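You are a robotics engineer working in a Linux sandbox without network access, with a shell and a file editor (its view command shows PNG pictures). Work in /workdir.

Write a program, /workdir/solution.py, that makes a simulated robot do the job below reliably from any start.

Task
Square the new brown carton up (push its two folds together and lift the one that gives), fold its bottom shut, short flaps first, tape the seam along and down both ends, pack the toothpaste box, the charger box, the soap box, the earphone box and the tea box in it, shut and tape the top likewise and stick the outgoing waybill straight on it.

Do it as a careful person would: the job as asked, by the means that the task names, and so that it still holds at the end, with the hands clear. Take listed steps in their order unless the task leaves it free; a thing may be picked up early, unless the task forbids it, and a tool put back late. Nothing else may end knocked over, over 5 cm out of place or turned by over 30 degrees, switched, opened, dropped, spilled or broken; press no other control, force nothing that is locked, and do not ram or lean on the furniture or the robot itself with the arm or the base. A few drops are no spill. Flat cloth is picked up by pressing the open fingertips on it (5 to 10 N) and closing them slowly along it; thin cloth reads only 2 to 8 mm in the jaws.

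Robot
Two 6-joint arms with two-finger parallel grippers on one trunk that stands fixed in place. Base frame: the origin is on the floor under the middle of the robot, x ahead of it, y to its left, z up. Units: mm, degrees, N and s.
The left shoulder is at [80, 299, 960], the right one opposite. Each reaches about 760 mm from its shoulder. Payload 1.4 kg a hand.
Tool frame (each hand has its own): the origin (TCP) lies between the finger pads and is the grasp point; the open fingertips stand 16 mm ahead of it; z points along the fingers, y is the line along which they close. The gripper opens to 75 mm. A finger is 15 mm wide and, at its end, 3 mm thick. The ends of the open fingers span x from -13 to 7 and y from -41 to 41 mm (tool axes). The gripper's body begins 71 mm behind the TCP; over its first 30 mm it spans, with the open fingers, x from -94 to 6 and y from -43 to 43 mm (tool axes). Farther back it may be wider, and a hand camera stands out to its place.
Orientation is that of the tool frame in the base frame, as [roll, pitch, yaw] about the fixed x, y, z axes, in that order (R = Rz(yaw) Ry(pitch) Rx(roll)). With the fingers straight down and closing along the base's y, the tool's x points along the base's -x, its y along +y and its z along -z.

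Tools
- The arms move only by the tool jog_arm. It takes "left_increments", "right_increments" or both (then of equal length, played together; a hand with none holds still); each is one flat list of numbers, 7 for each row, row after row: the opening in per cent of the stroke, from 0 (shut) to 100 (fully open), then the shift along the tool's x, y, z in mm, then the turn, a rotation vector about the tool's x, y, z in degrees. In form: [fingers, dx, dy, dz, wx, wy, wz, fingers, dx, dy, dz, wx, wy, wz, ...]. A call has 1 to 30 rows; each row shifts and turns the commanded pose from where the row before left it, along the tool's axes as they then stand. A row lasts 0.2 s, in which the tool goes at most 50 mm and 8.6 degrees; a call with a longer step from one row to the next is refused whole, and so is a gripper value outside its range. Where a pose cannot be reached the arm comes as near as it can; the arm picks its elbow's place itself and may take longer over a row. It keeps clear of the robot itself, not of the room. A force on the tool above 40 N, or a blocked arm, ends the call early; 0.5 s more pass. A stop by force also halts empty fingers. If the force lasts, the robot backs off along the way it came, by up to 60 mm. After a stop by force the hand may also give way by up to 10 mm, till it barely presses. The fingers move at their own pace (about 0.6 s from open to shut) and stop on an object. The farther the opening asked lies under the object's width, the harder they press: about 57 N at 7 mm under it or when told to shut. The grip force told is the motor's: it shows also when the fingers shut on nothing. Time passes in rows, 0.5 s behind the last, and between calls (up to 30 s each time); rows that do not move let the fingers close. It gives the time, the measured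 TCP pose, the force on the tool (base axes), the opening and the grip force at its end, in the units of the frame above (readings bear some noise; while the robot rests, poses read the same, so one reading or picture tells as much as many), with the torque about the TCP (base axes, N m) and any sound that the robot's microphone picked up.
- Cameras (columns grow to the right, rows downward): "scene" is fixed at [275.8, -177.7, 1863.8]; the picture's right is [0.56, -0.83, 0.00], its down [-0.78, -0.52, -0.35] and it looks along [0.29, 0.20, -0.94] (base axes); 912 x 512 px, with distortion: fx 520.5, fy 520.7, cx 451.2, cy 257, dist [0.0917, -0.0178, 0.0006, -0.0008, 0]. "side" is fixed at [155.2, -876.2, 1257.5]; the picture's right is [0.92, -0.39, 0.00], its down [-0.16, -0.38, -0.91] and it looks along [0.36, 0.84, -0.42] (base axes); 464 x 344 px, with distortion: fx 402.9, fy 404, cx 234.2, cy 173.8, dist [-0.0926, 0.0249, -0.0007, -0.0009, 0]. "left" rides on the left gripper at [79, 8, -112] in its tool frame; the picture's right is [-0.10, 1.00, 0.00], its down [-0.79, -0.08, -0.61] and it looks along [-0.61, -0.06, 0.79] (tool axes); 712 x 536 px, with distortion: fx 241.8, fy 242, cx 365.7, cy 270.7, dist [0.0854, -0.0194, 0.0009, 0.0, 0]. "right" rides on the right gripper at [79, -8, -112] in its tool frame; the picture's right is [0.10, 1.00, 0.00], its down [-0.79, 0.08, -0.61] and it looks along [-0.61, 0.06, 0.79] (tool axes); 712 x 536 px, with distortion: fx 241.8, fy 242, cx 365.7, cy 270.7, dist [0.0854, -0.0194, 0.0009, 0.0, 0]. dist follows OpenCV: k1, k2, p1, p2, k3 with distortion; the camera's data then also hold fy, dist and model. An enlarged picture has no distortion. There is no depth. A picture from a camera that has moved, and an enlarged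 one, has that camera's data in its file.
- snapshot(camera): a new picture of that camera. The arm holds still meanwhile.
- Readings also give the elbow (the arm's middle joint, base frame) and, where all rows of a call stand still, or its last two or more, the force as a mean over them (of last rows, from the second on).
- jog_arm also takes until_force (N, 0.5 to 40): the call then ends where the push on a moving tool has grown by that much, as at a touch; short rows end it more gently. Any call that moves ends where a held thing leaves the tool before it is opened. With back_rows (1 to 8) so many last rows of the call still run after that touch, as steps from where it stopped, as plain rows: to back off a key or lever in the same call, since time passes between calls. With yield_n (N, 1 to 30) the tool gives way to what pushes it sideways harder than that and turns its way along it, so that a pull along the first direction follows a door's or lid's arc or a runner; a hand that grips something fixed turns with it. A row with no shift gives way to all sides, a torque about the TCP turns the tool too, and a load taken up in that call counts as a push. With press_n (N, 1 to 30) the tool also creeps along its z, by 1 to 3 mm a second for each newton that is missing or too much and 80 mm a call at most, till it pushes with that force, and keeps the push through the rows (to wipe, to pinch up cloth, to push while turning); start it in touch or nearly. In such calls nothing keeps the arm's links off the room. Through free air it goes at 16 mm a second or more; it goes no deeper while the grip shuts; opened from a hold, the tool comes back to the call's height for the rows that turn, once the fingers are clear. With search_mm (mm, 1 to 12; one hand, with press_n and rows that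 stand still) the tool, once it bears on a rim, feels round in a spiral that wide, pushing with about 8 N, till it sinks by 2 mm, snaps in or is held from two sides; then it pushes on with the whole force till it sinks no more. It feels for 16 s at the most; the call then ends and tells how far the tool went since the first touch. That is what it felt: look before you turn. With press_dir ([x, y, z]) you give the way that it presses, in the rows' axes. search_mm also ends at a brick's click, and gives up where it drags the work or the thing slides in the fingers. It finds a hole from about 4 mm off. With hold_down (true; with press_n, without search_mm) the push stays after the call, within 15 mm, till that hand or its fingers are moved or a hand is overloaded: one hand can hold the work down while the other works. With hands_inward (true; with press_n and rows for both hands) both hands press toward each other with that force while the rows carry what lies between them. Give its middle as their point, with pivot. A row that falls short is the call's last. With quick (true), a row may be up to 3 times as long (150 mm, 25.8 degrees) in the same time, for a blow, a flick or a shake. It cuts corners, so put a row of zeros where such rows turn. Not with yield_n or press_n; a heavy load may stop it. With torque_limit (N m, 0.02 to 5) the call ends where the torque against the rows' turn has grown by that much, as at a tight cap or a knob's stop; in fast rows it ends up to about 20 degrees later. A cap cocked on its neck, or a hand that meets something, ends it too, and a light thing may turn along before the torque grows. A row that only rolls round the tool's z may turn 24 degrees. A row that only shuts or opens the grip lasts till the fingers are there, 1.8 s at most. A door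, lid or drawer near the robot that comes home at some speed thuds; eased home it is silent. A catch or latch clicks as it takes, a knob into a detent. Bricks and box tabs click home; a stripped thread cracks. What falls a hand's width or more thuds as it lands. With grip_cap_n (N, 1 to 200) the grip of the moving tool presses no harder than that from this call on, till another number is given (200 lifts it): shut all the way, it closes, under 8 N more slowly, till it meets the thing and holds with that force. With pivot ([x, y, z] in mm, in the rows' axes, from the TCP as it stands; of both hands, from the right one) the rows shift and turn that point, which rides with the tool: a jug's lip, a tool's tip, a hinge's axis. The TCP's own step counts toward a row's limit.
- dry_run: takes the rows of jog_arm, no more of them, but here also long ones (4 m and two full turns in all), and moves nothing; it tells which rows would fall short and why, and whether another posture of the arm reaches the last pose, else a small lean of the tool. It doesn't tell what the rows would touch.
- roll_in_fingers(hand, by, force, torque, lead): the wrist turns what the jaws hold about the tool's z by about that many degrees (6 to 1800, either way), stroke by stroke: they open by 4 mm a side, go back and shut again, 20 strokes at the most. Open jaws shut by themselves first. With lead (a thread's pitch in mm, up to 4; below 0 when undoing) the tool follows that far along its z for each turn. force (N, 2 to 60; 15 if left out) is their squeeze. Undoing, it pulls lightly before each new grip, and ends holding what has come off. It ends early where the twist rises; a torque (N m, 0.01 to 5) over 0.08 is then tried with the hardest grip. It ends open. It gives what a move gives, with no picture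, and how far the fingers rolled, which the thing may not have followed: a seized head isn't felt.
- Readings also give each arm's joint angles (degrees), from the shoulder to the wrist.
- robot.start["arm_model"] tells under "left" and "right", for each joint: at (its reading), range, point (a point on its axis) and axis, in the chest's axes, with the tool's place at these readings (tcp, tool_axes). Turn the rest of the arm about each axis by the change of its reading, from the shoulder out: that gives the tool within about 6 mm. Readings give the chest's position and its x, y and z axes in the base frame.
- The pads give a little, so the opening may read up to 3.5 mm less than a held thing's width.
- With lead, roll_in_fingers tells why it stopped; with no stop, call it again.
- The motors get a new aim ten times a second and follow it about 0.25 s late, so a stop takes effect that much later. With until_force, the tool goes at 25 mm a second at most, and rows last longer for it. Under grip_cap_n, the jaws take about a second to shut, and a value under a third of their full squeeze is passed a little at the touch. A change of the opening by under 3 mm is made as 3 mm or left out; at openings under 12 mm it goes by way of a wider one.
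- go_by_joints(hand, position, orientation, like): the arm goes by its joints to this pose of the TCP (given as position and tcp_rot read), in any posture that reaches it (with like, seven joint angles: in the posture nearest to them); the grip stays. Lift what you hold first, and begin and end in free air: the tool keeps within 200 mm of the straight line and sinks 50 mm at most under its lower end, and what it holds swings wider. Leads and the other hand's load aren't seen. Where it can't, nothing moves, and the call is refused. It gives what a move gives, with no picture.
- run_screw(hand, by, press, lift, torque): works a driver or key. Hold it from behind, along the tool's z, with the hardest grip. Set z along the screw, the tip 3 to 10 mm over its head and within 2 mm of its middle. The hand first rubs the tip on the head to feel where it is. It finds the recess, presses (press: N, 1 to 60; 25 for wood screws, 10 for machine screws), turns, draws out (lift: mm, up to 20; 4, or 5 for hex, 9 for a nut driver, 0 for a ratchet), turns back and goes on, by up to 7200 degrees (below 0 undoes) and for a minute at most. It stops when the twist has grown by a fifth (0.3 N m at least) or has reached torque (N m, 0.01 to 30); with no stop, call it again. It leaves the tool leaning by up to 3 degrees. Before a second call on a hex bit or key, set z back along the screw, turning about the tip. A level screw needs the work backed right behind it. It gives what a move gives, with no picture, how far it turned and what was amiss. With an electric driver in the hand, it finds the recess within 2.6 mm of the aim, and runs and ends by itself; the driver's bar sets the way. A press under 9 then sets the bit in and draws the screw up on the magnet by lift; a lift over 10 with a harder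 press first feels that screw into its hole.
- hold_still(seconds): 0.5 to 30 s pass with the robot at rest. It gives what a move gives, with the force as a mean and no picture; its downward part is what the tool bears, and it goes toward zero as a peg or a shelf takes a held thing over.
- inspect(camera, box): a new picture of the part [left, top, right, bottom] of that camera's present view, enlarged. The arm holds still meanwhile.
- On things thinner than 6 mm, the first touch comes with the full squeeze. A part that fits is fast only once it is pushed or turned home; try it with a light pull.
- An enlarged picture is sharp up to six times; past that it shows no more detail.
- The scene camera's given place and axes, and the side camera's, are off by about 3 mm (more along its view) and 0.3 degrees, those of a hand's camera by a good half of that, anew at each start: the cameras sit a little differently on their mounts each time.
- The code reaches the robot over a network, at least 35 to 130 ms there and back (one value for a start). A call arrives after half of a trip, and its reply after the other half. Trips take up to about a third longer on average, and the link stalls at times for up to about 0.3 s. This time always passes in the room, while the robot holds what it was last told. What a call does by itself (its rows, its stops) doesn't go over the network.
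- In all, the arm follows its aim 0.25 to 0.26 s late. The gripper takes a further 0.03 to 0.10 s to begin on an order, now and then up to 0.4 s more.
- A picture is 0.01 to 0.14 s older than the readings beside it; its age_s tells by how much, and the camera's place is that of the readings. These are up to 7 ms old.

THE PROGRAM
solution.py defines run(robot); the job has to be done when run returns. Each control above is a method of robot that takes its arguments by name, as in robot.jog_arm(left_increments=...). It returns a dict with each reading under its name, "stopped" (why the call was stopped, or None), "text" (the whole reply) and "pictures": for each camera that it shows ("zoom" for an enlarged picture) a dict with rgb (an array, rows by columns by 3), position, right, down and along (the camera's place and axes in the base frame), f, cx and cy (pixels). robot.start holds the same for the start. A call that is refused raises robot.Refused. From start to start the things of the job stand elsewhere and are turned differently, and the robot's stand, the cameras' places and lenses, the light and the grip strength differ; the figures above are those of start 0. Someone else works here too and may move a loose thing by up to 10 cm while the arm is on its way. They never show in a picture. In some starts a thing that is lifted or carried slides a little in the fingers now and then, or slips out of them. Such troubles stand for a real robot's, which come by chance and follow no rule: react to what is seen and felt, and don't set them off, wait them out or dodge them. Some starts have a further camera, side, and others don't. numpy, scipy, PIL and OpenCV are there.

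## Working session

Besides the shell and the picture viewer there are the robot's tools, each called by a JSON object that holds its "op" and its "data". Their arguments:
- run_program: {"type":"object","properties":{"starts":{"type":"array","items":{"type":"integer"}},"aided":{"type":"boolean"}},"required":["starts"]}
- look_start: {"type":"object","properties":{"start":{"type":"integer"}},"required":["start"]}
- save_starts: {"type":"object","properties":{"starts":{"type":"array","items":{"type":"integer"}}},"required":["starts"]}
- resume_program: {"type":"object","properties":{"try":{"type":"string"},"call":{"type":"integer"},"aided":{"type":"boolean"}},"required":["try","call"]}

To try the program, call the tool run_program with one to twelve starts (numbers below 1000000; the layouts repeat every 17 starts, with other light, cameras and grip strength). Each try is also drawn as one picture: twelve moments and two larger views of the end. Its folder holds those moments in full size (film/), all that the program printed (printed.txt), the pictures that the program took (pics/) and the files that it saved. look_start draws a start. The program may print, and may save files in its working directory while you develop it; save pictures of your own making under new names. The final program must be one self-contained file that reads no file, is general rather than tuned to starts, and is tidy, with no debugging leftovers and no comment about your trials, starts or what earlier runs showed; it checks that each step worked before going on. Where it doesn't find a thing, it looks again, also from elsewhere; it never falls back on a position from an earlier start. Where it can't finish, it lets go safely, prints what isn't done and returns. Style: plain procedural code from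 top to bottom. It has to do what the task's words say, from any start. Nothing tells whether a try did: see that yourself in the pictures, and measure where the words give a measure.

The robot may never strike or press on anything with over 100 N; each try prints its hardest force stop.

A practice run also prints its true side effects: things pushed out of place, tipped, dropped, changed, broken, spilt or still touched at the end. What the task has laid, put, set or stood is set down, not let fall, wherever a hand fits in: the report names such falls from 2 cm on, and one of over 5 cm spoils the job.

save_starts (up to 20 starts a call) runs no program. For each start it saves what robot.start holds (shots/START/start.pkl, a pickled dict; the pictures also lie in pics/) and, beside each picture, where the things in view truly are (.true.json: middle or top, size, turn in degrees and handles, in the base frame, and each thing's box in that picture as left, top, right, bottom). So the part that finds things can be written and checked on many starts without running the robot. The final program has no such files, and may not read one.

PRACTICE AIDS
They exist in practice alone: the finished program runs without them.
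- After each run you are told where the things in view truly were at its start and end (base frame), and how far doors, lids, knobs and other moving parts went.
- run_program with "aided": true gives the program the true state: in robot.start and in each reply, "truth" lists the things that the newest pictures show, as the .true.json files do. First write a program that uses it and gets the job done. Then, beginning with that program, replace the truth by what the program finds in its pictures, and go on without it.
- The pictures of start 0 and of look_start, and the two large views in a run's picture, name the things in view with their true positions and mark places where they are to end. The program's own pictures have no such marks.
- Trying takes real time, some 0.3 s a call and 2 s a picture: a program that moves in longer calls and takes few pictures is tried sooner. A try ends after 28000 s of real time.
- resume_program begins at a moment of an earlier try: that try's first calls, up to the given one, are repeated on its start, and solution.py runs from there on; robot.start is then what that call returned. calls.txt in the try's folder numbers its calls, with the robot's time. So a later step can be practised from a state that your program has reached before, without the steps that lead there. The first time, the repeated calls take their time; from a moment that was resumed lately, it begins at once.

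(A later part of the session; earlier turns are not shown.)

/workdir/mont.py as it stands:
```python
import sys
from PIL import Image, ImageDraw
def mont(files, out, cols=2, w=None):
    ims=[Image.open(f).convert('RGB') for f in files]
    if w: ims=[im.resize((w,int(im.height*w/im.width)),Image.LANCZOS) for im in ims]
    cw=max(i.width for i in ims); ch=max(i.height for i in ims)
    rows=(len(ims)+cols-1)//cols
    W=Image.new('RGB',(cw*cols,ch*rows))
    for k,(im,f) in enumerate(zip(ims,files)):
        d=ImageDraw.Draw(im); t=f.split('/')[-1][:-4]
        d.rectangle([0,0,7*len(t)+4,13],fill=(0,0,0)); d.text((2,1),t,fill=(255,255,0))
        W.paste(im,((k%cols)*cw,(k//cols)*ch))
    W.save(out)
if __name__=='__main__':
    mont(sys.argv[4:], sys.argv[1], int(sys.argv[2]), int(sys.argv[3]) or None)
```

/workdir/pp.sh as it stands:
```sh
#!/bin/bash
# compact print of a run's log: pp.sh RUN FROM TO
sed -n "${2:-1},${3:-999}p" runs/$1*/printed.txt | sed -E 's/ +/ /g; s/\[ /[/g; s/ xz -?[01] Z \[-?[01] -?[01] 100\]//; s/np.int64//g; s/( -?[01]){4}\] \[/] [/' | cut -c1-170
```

```bash
cd /workdir; cat src/a_base.py src/b_arm.py
```

```text
"""Squares up a carton, tapes its bottom, packs five boxes, tapes its top and labels it.

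Units are mm, degrees and N. A pose is a 4 x 4 matrix in the base frame.
"""
import cv2
import numpy as np
from scipy.optimize import least_squares
from scipy.spatial.transform import Rotation

HANDS = ('left', 'right')
SIDE = {'left': 1.0, 'right': -1.0}
X, Y, Z = np.eye(3)
STATE = {}
ARM = {}


# ---------------------------------------------------------------- geometry

def rot(axis, degrees):
    a = np.asarray(axis, float) / np.linalg.norm(axis)
    k = np.array([[0, -a[2], a[1]], [a[2], 0, -a[0]], [-a[1], a[0], 0]])
    return np.eye(3) + sin(degrees) * k + (1 - cos(degrees)) * k @ k


def sin(degrees):
    return np.sin(np.radians(degrees))


def cos(degrees):
    return np.cos(np.radians(degrees))


def wrap(degrees, period=360):
    return (degrees + period / 2) % period - period / 2


def heading(vector):
    return np.degrees(np.arctan2(vector[1], vector[0]))


def unit(vector):
    return vector / (np.linalg.norm(vector, axis=-1, keepdims=True) + 1e-12)


def pose(position, turn=np.eye(3)):
    T = np.eye(4)
    T[:3, :3], T[:3, 3] = turn, position
    return T


def shift(x=0.0, y=0.0, z=0.0):
    return pose([x, y, z])


def inv(T):
    return pose(-T[:3, :3].T @ T[:3, 3], T[:3, :3].T)


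def xf(T, points):
    return np.asarray(points) @ T[:3, :3].T + T[:3, 3]


def to_vector(R):
    return np.degrees(Rotation.from_matrix(R).as_rotvec())


def from_vector(w):
    return Rotation.from_rotvec(np.radians(w)).as_matrix()


def axes(z, y):
    """The rotation with this z axis whose y axis lies as near to y as it can."""
    z = unit(np.asarray(z, float))
    y = unit(y - z * (y @ z))
    return np.array([np.cross(y, z), y, z]).T


def lean(towards=0.0, tilt=0.0, spin=0.0):
    """Fingers tilted from straight down towards a heading, then spun about their own axis."""
    return rot(Z, towards) @ rot(Y, -tilt) @ np.diag([-1.0, 1, -1]) @ rot(Z, spin)


def placed(point, turn, at):
    """The pose with this rotation that brings its own point `at` to `point`."""
    return pose(np.asarray(point, float) - turn @ at, turn)


def blend(A, B, t, at=np.zeros(3)):
    turn = A[:3, :3] @ from_vector(to_vector(A[:3, :3].T @ B[:3, :3]) * t)
    return placed(xf(A, at) * (1 - t) + xf(B, at) * t, turn, at)


def rows_between(A, B, step, turn):
    angle = np.degrees(np.arccos(np.clip((np.sum(A[:3, :3] * B[:3, :3]) - 1) / 2, -1, 1)))
    return max(np.linalg.norm(B[:3, 3] - A[:3, 3]) / step, angle / turn)


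def block(middle, yaw, size):
    """An obstacle: its middle, its axes and its half sizes."""
    return np.array(middle, float), rot(Z, yaw), np.array(size) / 2


def fail(why):
    raise RuntimeError(why)


# ---------------------------------------------------------------- the arms' model

LOW = np.array([-148.0, -88, 28, -88, 2, -118])
HIGH = np.array([173.0, 118, 170, 88, 178, 118])
UPRIGHT = np.array([0.0, 0, 90, 0, 90, 0])
STIFFNESS = np.radians([80.0, 80, 80, 10, 10, 10])      # N m per degree
FRICTION = np.array([0.22, 0.78, 0.62, 0.72, 0.5, 0.4])  # degrees by which a joint trails
TIP = np.array([-3.0, 0, 16])


def joint_lines(hand):
    s, y = SIDE[hand], 300 * SIDE[hand]
    points = np.array([[60, y, 960], [80, y, 960], [80, y, 1224], [325, y, 1284], [399, y, 1284], [434.3, y, 1284]])
    lines = np.array([[0, 0, -s], [0, 1, 0], [0, 1, 0], [0, 1, 0], [0, 0, s], [-s, 0, 0]])
    cross = np.array([np.cross(a, np.eye(3)).T for a in lines])
    return points, lines, cross, pose([565.3, y, 1240], rot(Y, 90))


JOINTS = {hand: joint_lines(hand) for hand in HANDS}


def links(hand, q):
    """How each link has moved from the upright posture, and the tool's pose; q may be many."""
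    points, _, cross, tool = JOINTS[hand]
    t = np.radians(np.asarray(q) - UPRIGHT)[..., None, None]
    M = np.zeros(t.shape[:-2] + (4, 4))
    M[..., :3, :3] = np.eye(3) + np.sin(t) * cross + (1 - np.cos(t)) * (cross @ cross)
    M[..., :3, 3] = points - (M[..., :3, :3] @ points[:, :, None])[..., 0]
    M[..., 3, 3] = 1
    for j in range(1, 6):
        M[..., j, :, :] = M[..., j - 1, :, :] @ M[..., j, :, :]
    return M, M[..., 5, :, :] @ tool


def levers(hand, q):
    """The tool's pose, and a point on each joint's axis and its direction."""
    points, lines = JOINTS[hand][:2]
    M, T = links(hand, q)
    return T, (M[:, :3, :3] @ points[:, :, None])[..., 0] + M[:, :3, 3], (M[:, :3, :3] @ lines[:, :, None])[..., 0]


def torques(hand, q, loads):
    """Joint torques with which points of the tool exert these forces."""
    T, points, lines = levers(hand, q)
    return sum((np.sum(lines * np.cross(xf(T, at) - points, force), 1) / 1000 for force, at in loads), np.zeros(6))


def tool_pose(hand, q, errors=None):
    """Where the tool truly is at these joint readings, given the arm's calibrated errors."""
    errors = ARM[hand]['errors'] if errors is None else errors
    T, _, lines = levers(hand, q + errors[:6])
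    return pose(T[:3, 3], from_vector(errors[6:9] @ lines[3:]) @ T[:3, :3])


def posture(hand, T):
    """The joint angles at which an ideal arm has its tool at T; T may be many. Out of reach, the elbow is straight."""
    side, R = SIDE[hand], T[..., :3, :3]
    x, y, z = np.moveaxis(T[..., :3, 3] + R @ [-44, 0, -166.3] - [60, 300 * side, 960], -1, 0)
    swing = np.arctan2(y, x)[..., None]
    ahead = np.cos(swing) * R[..., 0, :] + np.sin(swing) * R[..., 1, :]
    across = np.cos(swing) * R[..., 1, :] - np.sin(swing) * R[..., 0, :]
    pitch = wrap(np.degrees(np.arctan2(-R[..., 2, 2], ahead[..., 2])) - 45) + 45
    out, up = np.hypot(x, y) - 20 - 74 * cos(pitch), z + 74 * sin(pitch)
    bend = np.degrees(np.arccos(np.clip((out ** 2 + up ** 2 - 264 ** 2 - 252.24 ** 2) / (2 * 264 * 252.24), -1, 1)))
    shoulder = np.degrees(np.arctan2(out, up) - np.arctan2(252.24 * sin(bend), 264 + 252.24 * cos(bend)))
    return np.stack([-side * np.degrees(swing[..., 0]), shoulder, bend + 13.76, pitch - shoulder - bend + 76.24,
                     90 + side * np.degrees(np.arcsin(np.clip(across[..., 2], -1, 1))),
                     -side * np.degrees(np.arctan2(across[..., 0], across[..., 1]))], -1)


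def solve(hand, T):
    """The joint readings that truly bring the tool to T."""
    ideal = T
    for _ in range(3):
        q = posture(hand, ideal) - ARM[hand]['errors'][:6]
        ideal = pose(T[:3, 3], links(hand, q + ARM[hand]['errors'][:6])[1][:3, :3] @ tool_pose(hand, q)[:3, :3].T @ T[:3, :3])
    return q


def margin(q):
    """How far the joints stay from their limits; q may be many."""
    return np.minimum(q - LOW, HIGH - q).min(-1)


def eased(hand, T, tip=TIP):
    """The pose T, with the fingers leaned away from the shoulder about their tips as far as the wrist needs; T may be many."""
    poses, angles = np.reshape(T, (-1, 4, 4)), np.arange(0, 25, 3)
    tips = poses[:, :3] @ np.r_[tip, 1]
    pivots = unit(np.cross(tips - JOINTS[hand][0][0], Z))
    tries = np.array([poses] * len(angles))
    tries[..., :3, :3] = [from_vector(pivots * angle) @ poses[:, :3, :3] for angle in angles]
    tries[..., :3, 3] = tips - tries[..., :3, :3] @ tip
    best = np.argmax(np.minimum(margin(posture(hand, tries)), 14) - angles[:, None] / 20, 0)
    return tries[best, np.arange(len(poses))].reshape(np.shape(T))


def lifted(hand, by, T=None):
    """The pose so far above T, or else above the hand's present aim."""
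    return eased(hand, shift(z=by) @ (ARM[hand]['aim'] if T is None else T))


# ---------------------------------------------------------------- keeping clear

def hand_balls(gap):
    """Balls (x, y, z, radius in the tool frame) that fill the fingers, the gripper, its camera and the wrist."""
    balls = [(x, y, z, 22) for x in (-74, -44, -14) for y in (-24, 24) for z in (-92, -116)]
    balls += [(x, y, z, 9) for x in (-87, -1) for y in (-36, 36) for z in (-78, -96)]
    balls += [(79, 0, -118, 22), (50, 0, -122, 12), (20, 0, -126, 12), (-44, 0, -140, 38), (-44, 0, -170, 42)]
    for z in (12, 0, -14, -28, -44, -60):
        r = max(4, 1.5 + 0.13 * (16 - z))
        for x in np.arange(7 - r, r - 13 - 0.9 * (12 - z), -1.7 * r):
            balls += [(x, side * (gap / 2 + r - 2), z, r) for side in (-1, 1)]
    return np.array(balls, float)


def arm_balls(hand, q, gap, held=None):
    """For each posture the balls' middles, then their radii, and the leeway that the fingertips get."""
    M, T = links(hand, np.atleast_2d(q))
    tool = hand_balls(gap) if held is None else np.r_[hand_balls(gap), held]
    points = JOINTS[hand][0]
    parts = [(T, tool[:, :3]), (M[:, 2], np.linspace(points[2], points[3], 6)), (M[:, 1], np.linspace(points[1], points[2], 5)[2:4])]
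    middles = np.concatenate([p @ F[:, :3, :3].transpose(0, 2, 1) + F[:, None, :3, 3] for F, p in parts], 1)
    leeway = np.zeros(middles.shape[1])
    leeway[:len(hand_balls(gap))] = np.clip(34 - 0.45 * (16 - hand_balls(gap)[:, 2]), 0, None)
    return middles.astype('f4'), np.r_[tool[:, 3], np.full(8, 42.0)], leeway


def as_obstacle(hand, q, gap, held=None):
    middles, radii, _ = arm_balls(hand, q, gap, held)
    keep = (radii > 11) | (np.arange(len(radii)) % 5 == 0)
    return middles[:, keep].reshape(-1, 3), np.tile(np.maximum(radii[keep], 10), len(middles))


def clearance(hand, q, blocks, gap, held=None, other=None, working=False):
    """For each posture, how far the arm and what it holds stay from the blocks and the other arm."""
    middles, radii, leeway = arm_balls(hand, q, gap, held)
    far = np.full(middles.shape[:2], 1e3, 'f4')
    for middle, turn, half in blocks:
        x, y, z = np.abs((middles - np.float32(middle)) @ np.float32(turn)).transpose(2, 0, 1) - np.float32(half)[:, None, None]
        outside = np.sqrt(np.maximum(x, 0) ** 2 + np.maximum(y, 0) ** 2 + np.maximum(z, 0) ** 2)
        far = np.minimum(far, outside + np.minimum(np.maximum(np.maximum(x, y), z), 0))
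    if other is not None:
        squares = (middles ** 2).sum(2)[..., None] - 2 * middles @ other[0].T + (other[0] ** 2).sum(1)
        far = np.minimum(far, (np.sqrt(np.maximum(squares, 0)) - other[1]).min(2) - 15)
    return (far - radii + leeway * working).min(1)


def rate(hand, ways, blocks, gap, held=None, other=None):
    """For each way, a row of tool poses, the least of its joints' margin and its clearance."""
    q = posture(hand, np.array(ways))
    score = 1.5 * margin(q).min(1)
    for k in range(q.shape[1]):
        good = score > 0
        if good.any():
            score[good] = np.minimum(score[good], clearance(hand, q[good, k], blocks, gap, held, other, True))
    return score


def other_hand(hand):
    return HANDS[hand == 'left']


def other_arm(hand):
    other = other_hand(hand)
    return as_obstacle(other, joints(other), finger_gap(other), ARM[other]['held'])


def route(hand, start, end, blocks, gap, room=28):
    """Postures from start to end between which the joints can move evenly without touching anything."""
    other, held = other_arm(hand), ARM[hand]['held']
    weights = np.array([7, 7, 6, 4, 3, 1.5])

    def far(q):
        return clearance(hand, q, blocks, gap, held, other)

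    def length(step):
        return np.linalg.norm(step * weights, axis=-1)

    def free(a, b):
        q = np.linspace(a, b, int(length(b - a) / 15) + 2)
        need = np.minimum(ends[0] + 0.08 * length(q - start), ends[1] + 0.08 * length(q - end)) - 3
        return (far(q) >= np.minimum(room, need)).all()

    ends = far(np.array([start, end]))
    if free(start, end):
        return [start, end]
    chance = np.random.default_rng(1)
    t = chance.random((600, 1))
    vias = start * (1 - t) + end * t + chance.normal(size=(600, 6)) * chance.uniform(4, 35, (600, 1))
    vias = np.clip(vias, LOW + 5, HIGH - 5)
    vias = vias[far(vias) > room]
    outward, inward = [], []
    for via in vias[np.argsort(length(vias - start) + length(vias - end))][:200]:
        out, home = free(start, via), free(via, end)
        if out and home:
            return [start, via, end]
        outward += [via] * bool(out)
        inward += [via] * bool(home)
    for a in outward[:14]:
        for b in inward[:14]:
            if free(a, b):
                return [start, a, b, end]
    return route(hand, start, end, blocks, gap, room / 2) if room > 10 else fail(f'no clear way for the {hand} arm')


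# ---------------------------------------------------------------- moving

def note(reply):
    if 'left_position' in reply:
        STATE['reply'] = reply
    STATE['heard'] += [line for line in reply.get('text', '').split('\n') if line.startswith('heard')]
    return reply


def reading(hand):
    reply = STATE['reply']
    return pose(reply[hand + '_position'], Rotation.from_euler('xyz', reply[hand + '_tcp_rot'], degrees=True).as_matrix())


def joints(hand):
    return posture(hand, reading(hand))


def where(hand):
    return tool_pose(hand, joints(hand))


def finger_gap(hand):
    return STATE['reply'][hand + '_finger_gap']


def take_stock(hand):
    """Makes the place where the arm stands its aim, as the robot does after a stop."""
    ARM[hand].update(sent=reading(hand), q=joints(hand), aim=where(hand), force=np.zeros(3), way=np.zeros(6), trim=np.zeros(6))


def begin(robot):
    STATE.update({'robot': robot, 'heard': [], 'whole': {}, 'table colour': {}, 'scene error': np.zeros(6)})
    note(robot.start if 'left_position' in robot.start else robot.hold_still(seconds=0.5))
    for hand in HANDS:
        ARM[hand] = dict(errors=np.zeros(12), opening=100.0, point=TIP, weight=[], held=None)
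        take_stock(hand)


def command(hand, q, force=np.zeros(3)):
    """The pose to ask of the soft arm so that it reaches q and exerts this force there."""
    arm = ARM[hand]
    arm['way'] = np.clip(arm['way'] + (q - arm['q']) / 0.15, -1, 1)
    arm['q'], arm['force'] = q, force
    give = torques(hand, q, arm['weight'] + [(force, arm['point'])]) / STIFFNESS
    return links(hand, np.clip(q + give + FRICTION * arm['way'] + arm['trim'], LOW + 0.5, HIGH - 0.5))[1]


def send(tracks, openings=None, **options):
    """Plays rows of commanded poses, for one hand or both. Tells whether they all ran."""
    last = {hand: ARM[hand]['sent'] for hand in tracks}
    rows = []
    for k in range(len(next(iter(tracks.values())))):
        parts = int(max(rows_between(last[hand], tracks[hand][k], 49, 8.4) for hand in tracks)) + 1
        rows += [{hand: blend(last[hand], tracks[hand][k], (i + 1) / parts) for hand in tracks} for i in range(parts)]
        last = rows[-1]
    for hand, opening in (openings or {}).items():
        ARM[hand]['opening'] = float(opening)
    for first in range(0, len(rows), 30):
        increments = {hand + '_increments': [] for hand in tracks}
        for row in rows[first:first + 30]:
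            for hand, T in row.items():
                step = inv(ARM[hand]['sent']) @ T
                increments[hand + '_increments'] += [ARM[hand]['opening'], *step[:3, 3].tolist(), *to_vector(step[:3, :3]).tolist()]
                ARM[hand]['sent'] = T
        reply = note(STATE['robot'].jog_arm(**increments, **options))
        if reply['stopped'] or 'out of reach' in reply['text']:
            print('cut short:', reply['stopped'] or [line for line in reply['text'].split('\n') if 'out of reach' in line])
            for hand in tracks:
                take_stock(hand)
            return False
    return True


def follow(step=25, turn=6, openings=None, **ways):
    """Moves the hands together in straight lines through their stations: poses, or (pose, force to exert)."""
    ways = {hand: way if isinstance(way, list) else [way] for hand, way in ways.items()}
    tracks = {hand: [] for hand in ways}
    for k in range(max(map(len, ways.values()))):
        goals = {hand: way[min(k, len(way) - 1)] for hand, way in ways.items()}
        goals = {hand: goal if isinstance(goal, tuple) else (goal, np.zeros(3)) for hand, goal in goals.items()}
        rows = int(max(max(rows_between(ARM[hand]['aim'], T, step, turn), np.linalg.norm(force - ARM[hand]['force']) * 4 / step)
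                       for hand, (T, force) in goals.items())) + 1
        for hand, (T, force) in goals.items():
            arm = ARM[hand]
            before = arm['force']
            for t in np.arange(1, rows + 1) / rows:
                q = solve(hand, blend(arm['aim'], T, t, arm['point']))
                if margin(q) < -4:
                    for moved in ways:
                        take_stock(moved)
                    fail(f'the {hand} arm cannot reach {T[:3, 3].round()}')
                tracks[hand].append(command(hand, q, before * (1 - t) + np.asarray(force) * t))
            arm['aim'] = T
    return send(tracks, openings)


def travel(hand, T, blocks, opening=None):
    """Takes the hand to T through free air, by a way that keeps clear of the blocks and the other arm."""
    arm = ARM[hand]
    end = solve(hand, T)
    if margin(end) < -1:
        fail(f'the {hand} arm cannot reach {T[:3, 3].round()}')
    way = route(hand, arm['q'], end, blocks, max(finger_gap(hand), 0.75 * (opening or 0)))
    pace = (38, 6.5) if arm['held'] is None else (28, 5)
    track = []
    arm['trim'] = arm['trim'] * bool(arm['weight'])
    for a, b in zip(way, way[1:]):
        poses = links(hand, np.linspace(a, b, 21))[1]
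        rows = int(20 * max(rows_between(A, B, *pace) for A, B in zip(poses, poses[1:]))) + 1
        track += [command(hand, q) for q in np.linspace(a, b, rows + 1)[1:]]
    arm['aim'] = T
    return send({hand: track}, None if opening is None else {hand: opening})


def fingers(rows=3, **openings):
    return send({hand: [ARM[hand]['sent']] * rows for hand in openings}, openings)


def off_aim(hand):
    """How far the hand's working point stands from where it should."""
    arm = ARM[hand]
    return xf(where(hand), arm['point']) - xf(arm['aim'], arm['point'])


def trim(hand, against=None, gain=1.0, turning=True):
    """Learns from the readings how far the arm stays off its aim, except along what it presses against."""
    arm = ARM[hand]
    free = arm['aim'] if turning else shift(*-off_aim(hand)) @ where(hand)
    free = free if against is None else pose(against * (off_aim(hand) @ against)) @ free
    error = solve(hand, free) - joints(hand)
    arm['trim'] = np.clip(arm['trim'] + gain * error, -7, 7)
    return error


def relax(hand):
    ARM[hand]['trim'] = np.zeros(6)


def settle(*hands, within=1.5):
    """Corrects the hands, in free air, until they stand where they should."""
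    for _ in range(3):
        off = [hand for hand in hands if np.linalg.norm(off_aim(hand)) > within]
        if not off:
            return
        for hand in off:
            error = trim(hand)
            ARM[hand]['way'] = np.where(np.abs(error) > 0.12, np.sign(error), ARM[hand]['way'])
        send({hand: [command(hand, ARM[hand]['q'], ARM[hand]['force'])] for hand in off})


def wait(seconds):
    note(STATE['robot'].hold_still(seconds=seconds))
```

```bash
cd /workdir; cat src/c_carton.py src/c_room.py; cat dev/aid.py
```

```text
# ---------------------------------------------------------------- the carton's model
# Its frame lies in its middle: x along the long walls, z towards the end that is being worked on.
# Walls and flaps are numbered short +x, short -x, long +y, long -y; flaps 4 to 7 are at the other end.

TABLE = 750.0
LENGTH, WIDTH, BOARD, FLAP = 220.0, 150.0, 3.5, 75.5
HALF_HEIGHT = (47.0, 47.0, 50.5, 50.5)
HALF_SPAN = (WIDTH / 2, WIDTH / 2, LENGTH / 2, LENGTH / 2)
LID = 54.0


def carton(T, corner=90.0, flaps=np.zeros(8)):
    return dict(pose=T, corner=corner, flaps=np.array(flaps, float))


def with_folds(box, flaps, fold):
    folds = box['flaps'].copy()
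    folds[list(flaps)] = fold
    return {**box, 'flaps': folds}


def wall_frame(k, corner=90.0):
    """In the middle of a wall's inner face: x along the wall, y outward."""
    half_turn = pose(np.zeros(3), rot(Z, 180 * (k % 2)))
    if k < 2:
        return half_turn @ pose(LENGTH / 2 * X, rot(Z, corner - 180))
    return half_turn @ pose(rot(Z, corner) @ X * WIDTH / 2)


def flap_frame(k, fold, corner=90.0):
    """In the middle of a flap's crease, on its inner face: x along the crease, y outward, z to its edge."""
    end = pose(np.zeros(3), rot(Y, 180 * (k // 4)))
    return wall_frame(k % 4, corner) @ end @ pose(HALF_HEIGHT[k % 4] * Z, rot(X, fold))


def panels(box):
    """The four walls and eight flaps, as blocks."""
    found = []
    for k in range(4):
        T = box['pose'] @ wall_frame(k, box['corner'])
        found.append((xf(T, Y * BOARD / 2), T[:3, :3], np.array([HALF_SPAN[k], BOARD / 2, HALF_HEIGHT[k]])))
    for k in range(8):
        T = box['pose'] @ flap_frame(k, box['flaps'][k], box['corner'])
        found.append((xf(T, [0, BOARD / 2, FLAP / 2]), T[:3, :3], np.array([HALF_SPAN[k % 4] - 2.5, BOARD / 2, FLAP / 2])))
    return found


CUBE = np.array([[i, j, k] for i in (-1, 1) for j in (-1, 1) for k in (-1, 1)], float)


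def corners(blocks):
    return np.array([middle + (CUBE * half) @ turn.T for middle, turn, half in blocks])


def set_down(box, spot, turn, lift=0.0):
    """The carton turned thus, with its middle over the spot and its lowest point `lift` over the table."""
    lowest = corners(panels({**box, 'pose': pose(np.zeros(3), turn)}))[..., 2].min()
    return {**box, 'pose': pose([spot[0], spot[1], TABLE + lift - lowest], turn)}


def on_face(frame, turn, at, tip):
    """The tool pose with this rotation whose fingertip rests on a panel's outer face, at its point (x, z)."""
    reach = np.abs(frame[:3, 1] @ turn) @ [7.5, 2.5, 0]
    return placed(xf(frame, [at[0], BOARD + reach, at[1]]), turn, tip)


# ---------------------------------------------------------------- the room

# A thing's parts: where they lie in its frame, their length, width and top, and their colour beside the table's.
SHAPES = {
    'toothpaste box': [dict(at=(0, 0), size=(145, 40, 34), colour=(-0.42, 0.06, -0.1))],
    'charger box': [dict(at=(0, 0), size=(75, 52, 34), colour=(0.14, 0.08, 0.25))],
    'soap box': [dict(at=(0, 0), size=(80, 52, 30), colour=(0.56, 0.24, -0.25))],
    'earphone box': [dict(at=(0, 0), size=(72, 50, 28), colour=(0.14, 0.09, -0.95))],
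    'tea box': [dict(at=(0, 0), size=(68, 50, 40), colour=(-0.25, -0.28, -0.25))],
    'gun': [dict(at=(0, 0), size=(130, 22, 43), colour=(-0.22, 0.46, -0.4)),
            dict(at=(124.5, 27.4), size=(108, 108, 52), colour=(0.58, -0.5, -0.25), round=True),
            dict(at=(124.5, 27.4), size=(76, 76, 54), colour=(-0.2, 0.45, -0.35), round=True)],
    'feeder': [dict(at=(0, 0), size=(105, 118, 75), colour=(0.1, 0.17, -0.95)),
               dict(at=(-36, 0), size=(94, 60, 75), colour=(0.14, 0.08, 0.2))],
}
GUN_HEAD = dict(at=(160, -18), size=(168, 60, 52))
BOXES = [name for name in SHAPES if name.endswith('box')]
WEIGHTS = {'gun': (3.3, (115, 10, 23)), **{name: (0.7, (0, 0, 17)) for name in BOXES}}
THINGS = {}
PARKED = {hand: pose([200, 300 * SIDE[hand], 1010], lean()) for hand in HANDS}
ROOM = [block([21, 0, 798], 0, [300, 900, 100]), block([6, 0, 813], 0, [300, 900, 100]), block([-50, 0, 1300], 0, [70, 70, 900]),
        block([60, 300, 920], 0, [100, 100, 160]), block([60, -300, 920], 0, [100, 100, 160]),
        block([700, 0, TABLE - 50], 0, [1100, 3000, 100])]
ANYTHING = block([700, 0, TABLE], 0, [1100, 3000, 156])


def bulk(name, T):
    """The blocks that a thing fills when it lies at T."""
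    parts = SHAPES[name][:2] + [GUN_HEAD] * (name == 'gun')
    return [(xf(T, [*part['at'], part['size'][2] / 2]), T[:3, :3], np.array(part['size']) / 2) for part in parts]


def surroundings(*but):
    """Everything that an arm has to keep clear of, but for the things named."""
    blocks = ROOM + STATE['walls'] + [part for name, T in THINGS.items() if name not in but for part in bulk(name, T)]
    return blocks if 'carton' in but else blocks + panels(STATE['carton'])


def apart(blocks, others):
    """How far upright blocks stay from other ones, seen from above; below zero where they overlap."""
    gaps = [1e3]
    for middle, turn, half in blocks:
        for other_middle, other_turn, other_half in others:
            ways = np.r_[turn.T[:2], other_turn.T[:2]]
            gaps.append((np.abs(ways @ (middle - other_middle)) - np.abs(ways @ turn) @ half - np.abs(ways @ other_turn) @ other_half).max())
    return min(gaps)


def room_for(blocks):
    return apart(blocks, [part for name, T in THINGS.items() for part in bulk(name, T)])


def choose(what, options, scores):
    best = int(np.argmax(scores))
    print(what, round(scores[best]), options[best] if np.ndim(options[best]) < 2 else (options[best][:3, 3].round(), round(heading(options[best][:3, 0]))))
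    if scores[best] < -2:
        fail(f'no room to {what}')
    return options[best]


def park(hand, opening=None):
    travel(hand, PARKED[hand], surroundings(), opening)


def bring(poses, opening):
    """Takes both hands to their poses, first the one whose place is the freer."""
    first, second = sorted(poses, key=lambda hand: -clearance(hand, solve(hand, poses[hand]), [], 40, None, other_arm(hand))[0])
    if clearance(first, solve(first, poses[first]), [], 40, None, other_arm(first))[0] < 15:
        park(second)
    for hand in (first, second):
        travel(hand, poses[hand], surroundings(), opening[hand] if isinstance(opening, dict) else opening)
    settle(*poses)
from lib import *
import lib, pickle, time
from PIL import Image
np.set_printoptions(precision=1,suppress=True,linewidth=170)
ERR16={'left':np.array([0.02,0.13,0.12,-0.37,-0.12,-0.43,-2.,0.09,-0.53]),'right':np.array([0.43,0.36,-0.42,0.25,0.94,-1.0,0.32,0.8,0.])}
TR={}
def truths(cams=('scene','side')):
    seen={}
    for c in cams:
        try: seen.update({t['name']:t for t in STATE['robot'].snapshot(camera=c)['truth']})
        except STATE['robot'].Refused: pass
    TR.update(seen);return seen
def true_carton():
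    """in the frame whose z points to the bottom end (or the top, once STATE['flipped']), x towards the left wall"""
    t=truths();n='new brown carton';get=lambda s:t.get((n+' '+s).strip())
    sides=['left','right','back','front']
    P=[get('left wall'),get('right wall'),get('back wall'),get('')]+[get(f'{s} {e} flap') for e in('bottom','top') for s in sides]
    old=STATE.get('true flaps',np.zeros(8));fl=np.array([p['now'] if p else o for p,o in zip(P[4:],old)]);STATE['true flaps']=fl
    th=P[0]['now'] if P[0] else P[1]['now'] if P[1] else 180-P[2]['now'] if P[2] else STATE.get('true corner',90.);STATE['true corner']=th
    # x to the left wall, z to the bottom: y points from the back wall to the front wall
    order=[0,1,3,2];P=[P[4*j+i] for j in range(3) for i in order];fl=fl[[0,1,3,2,4,5,7,6]]
    C=np.array([b[0] for b in panels(carton(np.eye(4),th,fl))]);k=[i for i,p in enumerate(P) if p]
    A=C[k];B=np.array([P[i]['centre'] for i in k])
    R=Rotation.align_vectors(B-B.mean(0),A-A.mean(0))[0].as_matrix();T=pose(B.mean(0)-R@A.mean(0),R)
    if STATE.get('flipped'):T=T@pose([0,0,0],rot(X,180));th=180-th;fl=fl[[5,4,7,6,1,0,3,2]]
    return carton(T,th,fl)
def report(tag):
    b=true_carton();T=b['pose']
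    print(tag,'th',round(b['corner'],1),T[:3,3].round().astype(int),'az %.0f'%heading(T[:3,0]),'xz %.0f'%(100*T[2,0]),'Z',(T[:3,2]*100).round().astype(int),'fl',b['flaps'].round().astype(int),*[off_aim(h).round().astype(int) for h in HANDS],'give',*[int(np.linalg.norm(ARM[h]['sent'][:3,3]-reading(h)[:3,3])) for h in HANDS],*STATE['heard']);STATE['heard'].clear()
    return b
def fake_find():
    b=report('seen');T=b['pose'];az=heading(T[:3,0]);R=rot(Z,-az)@T[:3,:3]
    a=np.degrees(np.arctan2(R[2,1],R[1,1]));STATE['carton']=set_down(b,T[:2,3],rot(Z,az)@rot(X,90*round(a/90)));return STATE['carton']
def hook():
    lib.report=report;lib.save=save
def save(name='state'):
    STATE.pop('last views',None)
    for v in STATE['whole'].values():v.pop('tint',None)
    pickle.dump((ARM,THINGS,{k:v for k,v in STATE.items() if k not in('robot','reply')}),open(name+'.pkl','wb'));print('saved',name,'at',STATE['reply']['clock'])
def restore(robot,path):
    begin(robot);hook();a,t,s=pickle.load(open('/workdir/runs/'+path+'.pkl','rb'));ARM.update(a);THINGS.update(t);STATE.update(s)
def _proj(c,P):
    q=(np.atleast_2d(P)-c['position'])@np.array([c['right'],c['down'],c['along']]).T
    return q[:,:2]/q[:,2:]*c['f']+[c['cx'],c['cy']]
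def shots(name,P,r=200,cams=('side',)):
    for cam in cams:
        c=STATE.setdefault('cams',{}).get(cam)
        if c is None:c=STATE['cams'][cam]=STATE['robot'].snapshot(camera=cam)['pictures'][cam]
        u=_proj(c,P)[0];k=r*c['f']/np.linalg.norm(np.array(P)-c['position']);H,W=c['rgb'].shape[:2]
        p=STATE['robot'].inspect(camera=cam,box=[int(v) for v in(max(0,u[0]-k),max(0,u[1]-k),min(W,u[0]+k),min(H,u[1]+k))])['pictures']['zoom']
        Image.fromarray(p['rgb']).save(f'{name}_{cam}.png')
def check_things():
    tr=truths();o=[]
    for n,T in THINGS.items():
        k={'gun':'blue tape gun','feeder':'outgoing waybill'}.get(n,n);at={'gun':[93.9,16.4,0],'feeder':[-36,0,0]}.get(n,[0,0,0])
        if k in tr:o+=[n[:5],np.r_[(xf(T,at)-tr[k]['centre'])[:2],wrap(heading(T[:,0])-tr[k]['yaw']-90*(n=='feeder'),180)].round().astype(int)]
    print(*o)
def check_gun(grip):
    g=truths(('scene','side','right')).get('blue tape gun');G=where('right')@inv(grip)
    if g:print('   gun true-model (gun axes)',G[:3,:3].T@(g['centre']-xf(G,[93.9,16.4,29])),g.get('tilt'))
def snap(name,cam):
    Image.fromarray(STATE['robot'].snapshot(camera=cam)['pictures'][cam]['rgb']).save(name+'.png')
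def ends(tag='',hands=(('left',1),('right',-1))):
    C=STATE['carton']['pose']
    for hand,s in hands:
        target=xf(C,[112*s,0,20])
        turns=[lean(heading(-s*C[:3,0])+o,t,sp) for o in range(-60,61,15) for t in (30,40,50,60,70) for sp in range(-180,180,30)]
        poses=np.array([placed(target-d*R@SIGHT,R,CAMERA_AT) for R in turns for d in (200,240)])
        sc=rate(hand,poses[:,None],surroundings(),75)
        k=np.argmax(np.minimum(sc,10)+20*((poses[:,:3,:3]@SIGHT)@(-s*C[:3,0])))
        travel(hand,poses[k],surroundings(),100);wait(.6)
        shots(tag+'end',target,110,(hand,));park(hand)
```

```bash
cd /workdir; cat runs/086_start0/printed.txt | cut -c1-200; python3 mont.py view/m.png 2 760 runs/086_start0/cut_side.png runs/086_start0/cut_scene.png runs/086_start0/left.png runs/086_start0/right.png; ./pp.sh 085 1 70
```

```text
  roll [111.   3.  11.] 52 52 [ 84 -12 141 -44 115 -50] [ 0 -1  0 -1  0  1]  rip
  roll [122.   0.  11.] 52 51 [ 85 -11 140 -44 116 -49] [ 0 -1  0  0  0  1]
  roll [136.   3.   8.] 54 52 [ 88  -8 139 -44 119 -49] [ 0  0  0 -1  0  0]
  roll [142.   1.   2.] 54 53 [ 90  -6 139 -48 121 -51] [0 0 0 0 0 0]
  roll [140.   4. -11.] 54 53 [ 90  -4 141 -51 122 -51] [ 0  0  0 -1  0  0]
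  roll [130.   4. -13.] 54 54 [ 89  -5 142 -52 120 -51] [ 0  0  0 -1  1  0]
  roll [127.   5. -12.] 54 54 [ 88  -5 143 -52 120 -51] [ 0  0  0 -1  1  0]
  roll [119.   7. -11.] 54 55 [ 88  -5 143 -52 120 -52] [ 0  0  0 -1  0  0]  rip
  roll [119.   1. -23.] 54 55 [ 87  -3 145 -56 118 -52] [0 0 0 0 1 0]  rip
  roll [119.   1. -35.] 54 55 [ 87  -1 147 -60 118 -52] [0 0 0 0 1 1]
  roll [119.   2. -53.] 54 54 [ 87   3 148 -65 118 -52] [0 0 0 0 1 1]  rip
  roll [120.   2. -65.] 54 54 [ 87   6 149 -69 118 -52] [0 0 0 1 2 2]
saved wall at 601.7
  roll [120.   7. -69.] 48 48 [ 84   0 150 -63 116 -45] [0 0 0 0 1 2]
  roll [119.   6. -68.] 42 42 [ 80  -5 150 -58 112 -39] [0 0 0 0 1 2]
  roll [119.   3. -63.] 38 39 [ 77  -8 150 -56 109 -37] [0 0 0 1 1 2]
  roll [120.  -3. -63.] 38 38 [ 77  -7 150 -59 109 -36] [0 0 1 1 1 2]
  roll [124.  -5. -60.] 33 33 [ 74 -10 150 -57 105 -31] [0 1 1 1 1 3]
  roll [119.  -4. -58.] 33 34 [ 74 -11 150 -56 105 -32] [0 1 1 1 1 3]
 th 87.5 [425 -36 875] az 152 xz 0 Z [  0   0 100] fl [91 93 90 90  1  0 -1 -1] [-2  1 -2] [ 8  6 18] give 76 62
  roll [147.  -1. -80.] 33 29 [ 75  -8 150 -56 106 -27] [0 1 1 1 1 3]
  roll [153.  -2. -91.] 33 29 [ 76  -6 151 -60 106 -27] [0 1 1 2 2 2]
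  roll [162.  -8. -80.] 26 21 [ 69 -11 152 -58  97 -19] [-1  1  1  2  2  0]
 th 87.5 [425 -36 875] az 152 xz 0 Z [  0   0 100] fl [91 93 90 90  1  0 -1 -1] [ 0  0 -1] [-23  31  10] give 66 28
 near gun 0.4 [-2. 2.] 0
hold the gun 31 (array([42., 0., 25.]), 0)
 near gun 0.34 [2. 2.] 0
 gap 21.9 [-1. 0. -0.9]
hold the seam 71 45
held th 87.4 [415 -38 875] az 147 fl [91 93 90 90 1 0 -1 6] [-11 9 -12] [-1 -1 -2] give 119 20
saved gun at 540.7
 roll [-140. 4. -49.] 0
 roll [-121. 7. -50.] 0
 roll [-117. 4. -50.] 0 rip
 roll [-117. 7. -34.] 0 rip
 roll [-118. 6. -15.] 0 rip
 roll [-119. 4. -0.] 0
 roll [-111. 2. 12.] 0
 roll [-102. 6. 14.] 0
 roll [-97. 5. 14.] 2
 roll [-94. 9. 12.] 3 rip
 roll [-93. 9. 11.] 4
 roll [-76. 5. 10.] 9 rip
 roll [-50. 7. 10.] 13 rip
first part th 87.4 [415 -38 875] az 147 fl [91 93 90 90 1 0 -1 6] [-11 9 -12] [0 -2 0] give 119 39
hold the lid 40 (array([392., 58., 943.]), 154)
 roll [-20. 7. 10.] 22 rip
 roll [7. 5. 10.] 29 rip
 roll [36. 5. 10.] 35 rip
 roll [64. 5. 9.] 42 rip
 roll [93. 5. 9.] 49 rip
second part th 87.4 [414 -38 875] az 147 fl [91 93 90 90] [-1 1 -1] [1 -1 0] give 66 37
saved edge at 589.0
 roll [111. 3. 11.] 52 rip
 roll [120. 0. 12.] 52
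 roll [137. 3. 8.] 54
 roll [142. 1. 3.] 54
 roll [141. 4. -12.] 54
 roll [131. 2. -12.] 54
 roll [127. 4. -12.] 54
 roll [119. 8. -11.] 54 rip
 roll [119. 3. -24.] 54 rip
 roll [118. 2. -38.] 54 rip
 roll [119. 2. -53.] 54
 roll [119. 2. -65.] 54
far wall th 87.4 [423 -36 875] az 152 fl [91 93 90 90 1 0 -1 -2] [-1 1 -1] [2 3 3] give 70 33
 roll [120. 5. -68.] 48
 roll [120. 5. -68.] 42
 roll [122. 0. -61.] 36
 roll [124. -8. -51.] 30
 roll [127. -12. -44.] 24
 roll [142. -7. -55.] 24
 roll [142. 28. -87.] 35
cut th 87.5 [423 -37 875] az 152 fl [91 93 90 90 1 0 -1 -2] [-2 0 1] [1 -28 -26] give 7 32
 found [416. -42.] 151.4 87.2 [90. 90. 90. 90. 0. 0. 0. 0.] 0.97
taped th 87.5 [423 -37 875] az 152 fl [91 93 90 90 1 0 0 -2] [-4 0 -2] [-1 2 1] give 3 5 heard: snap
saved taped at 641.6
```

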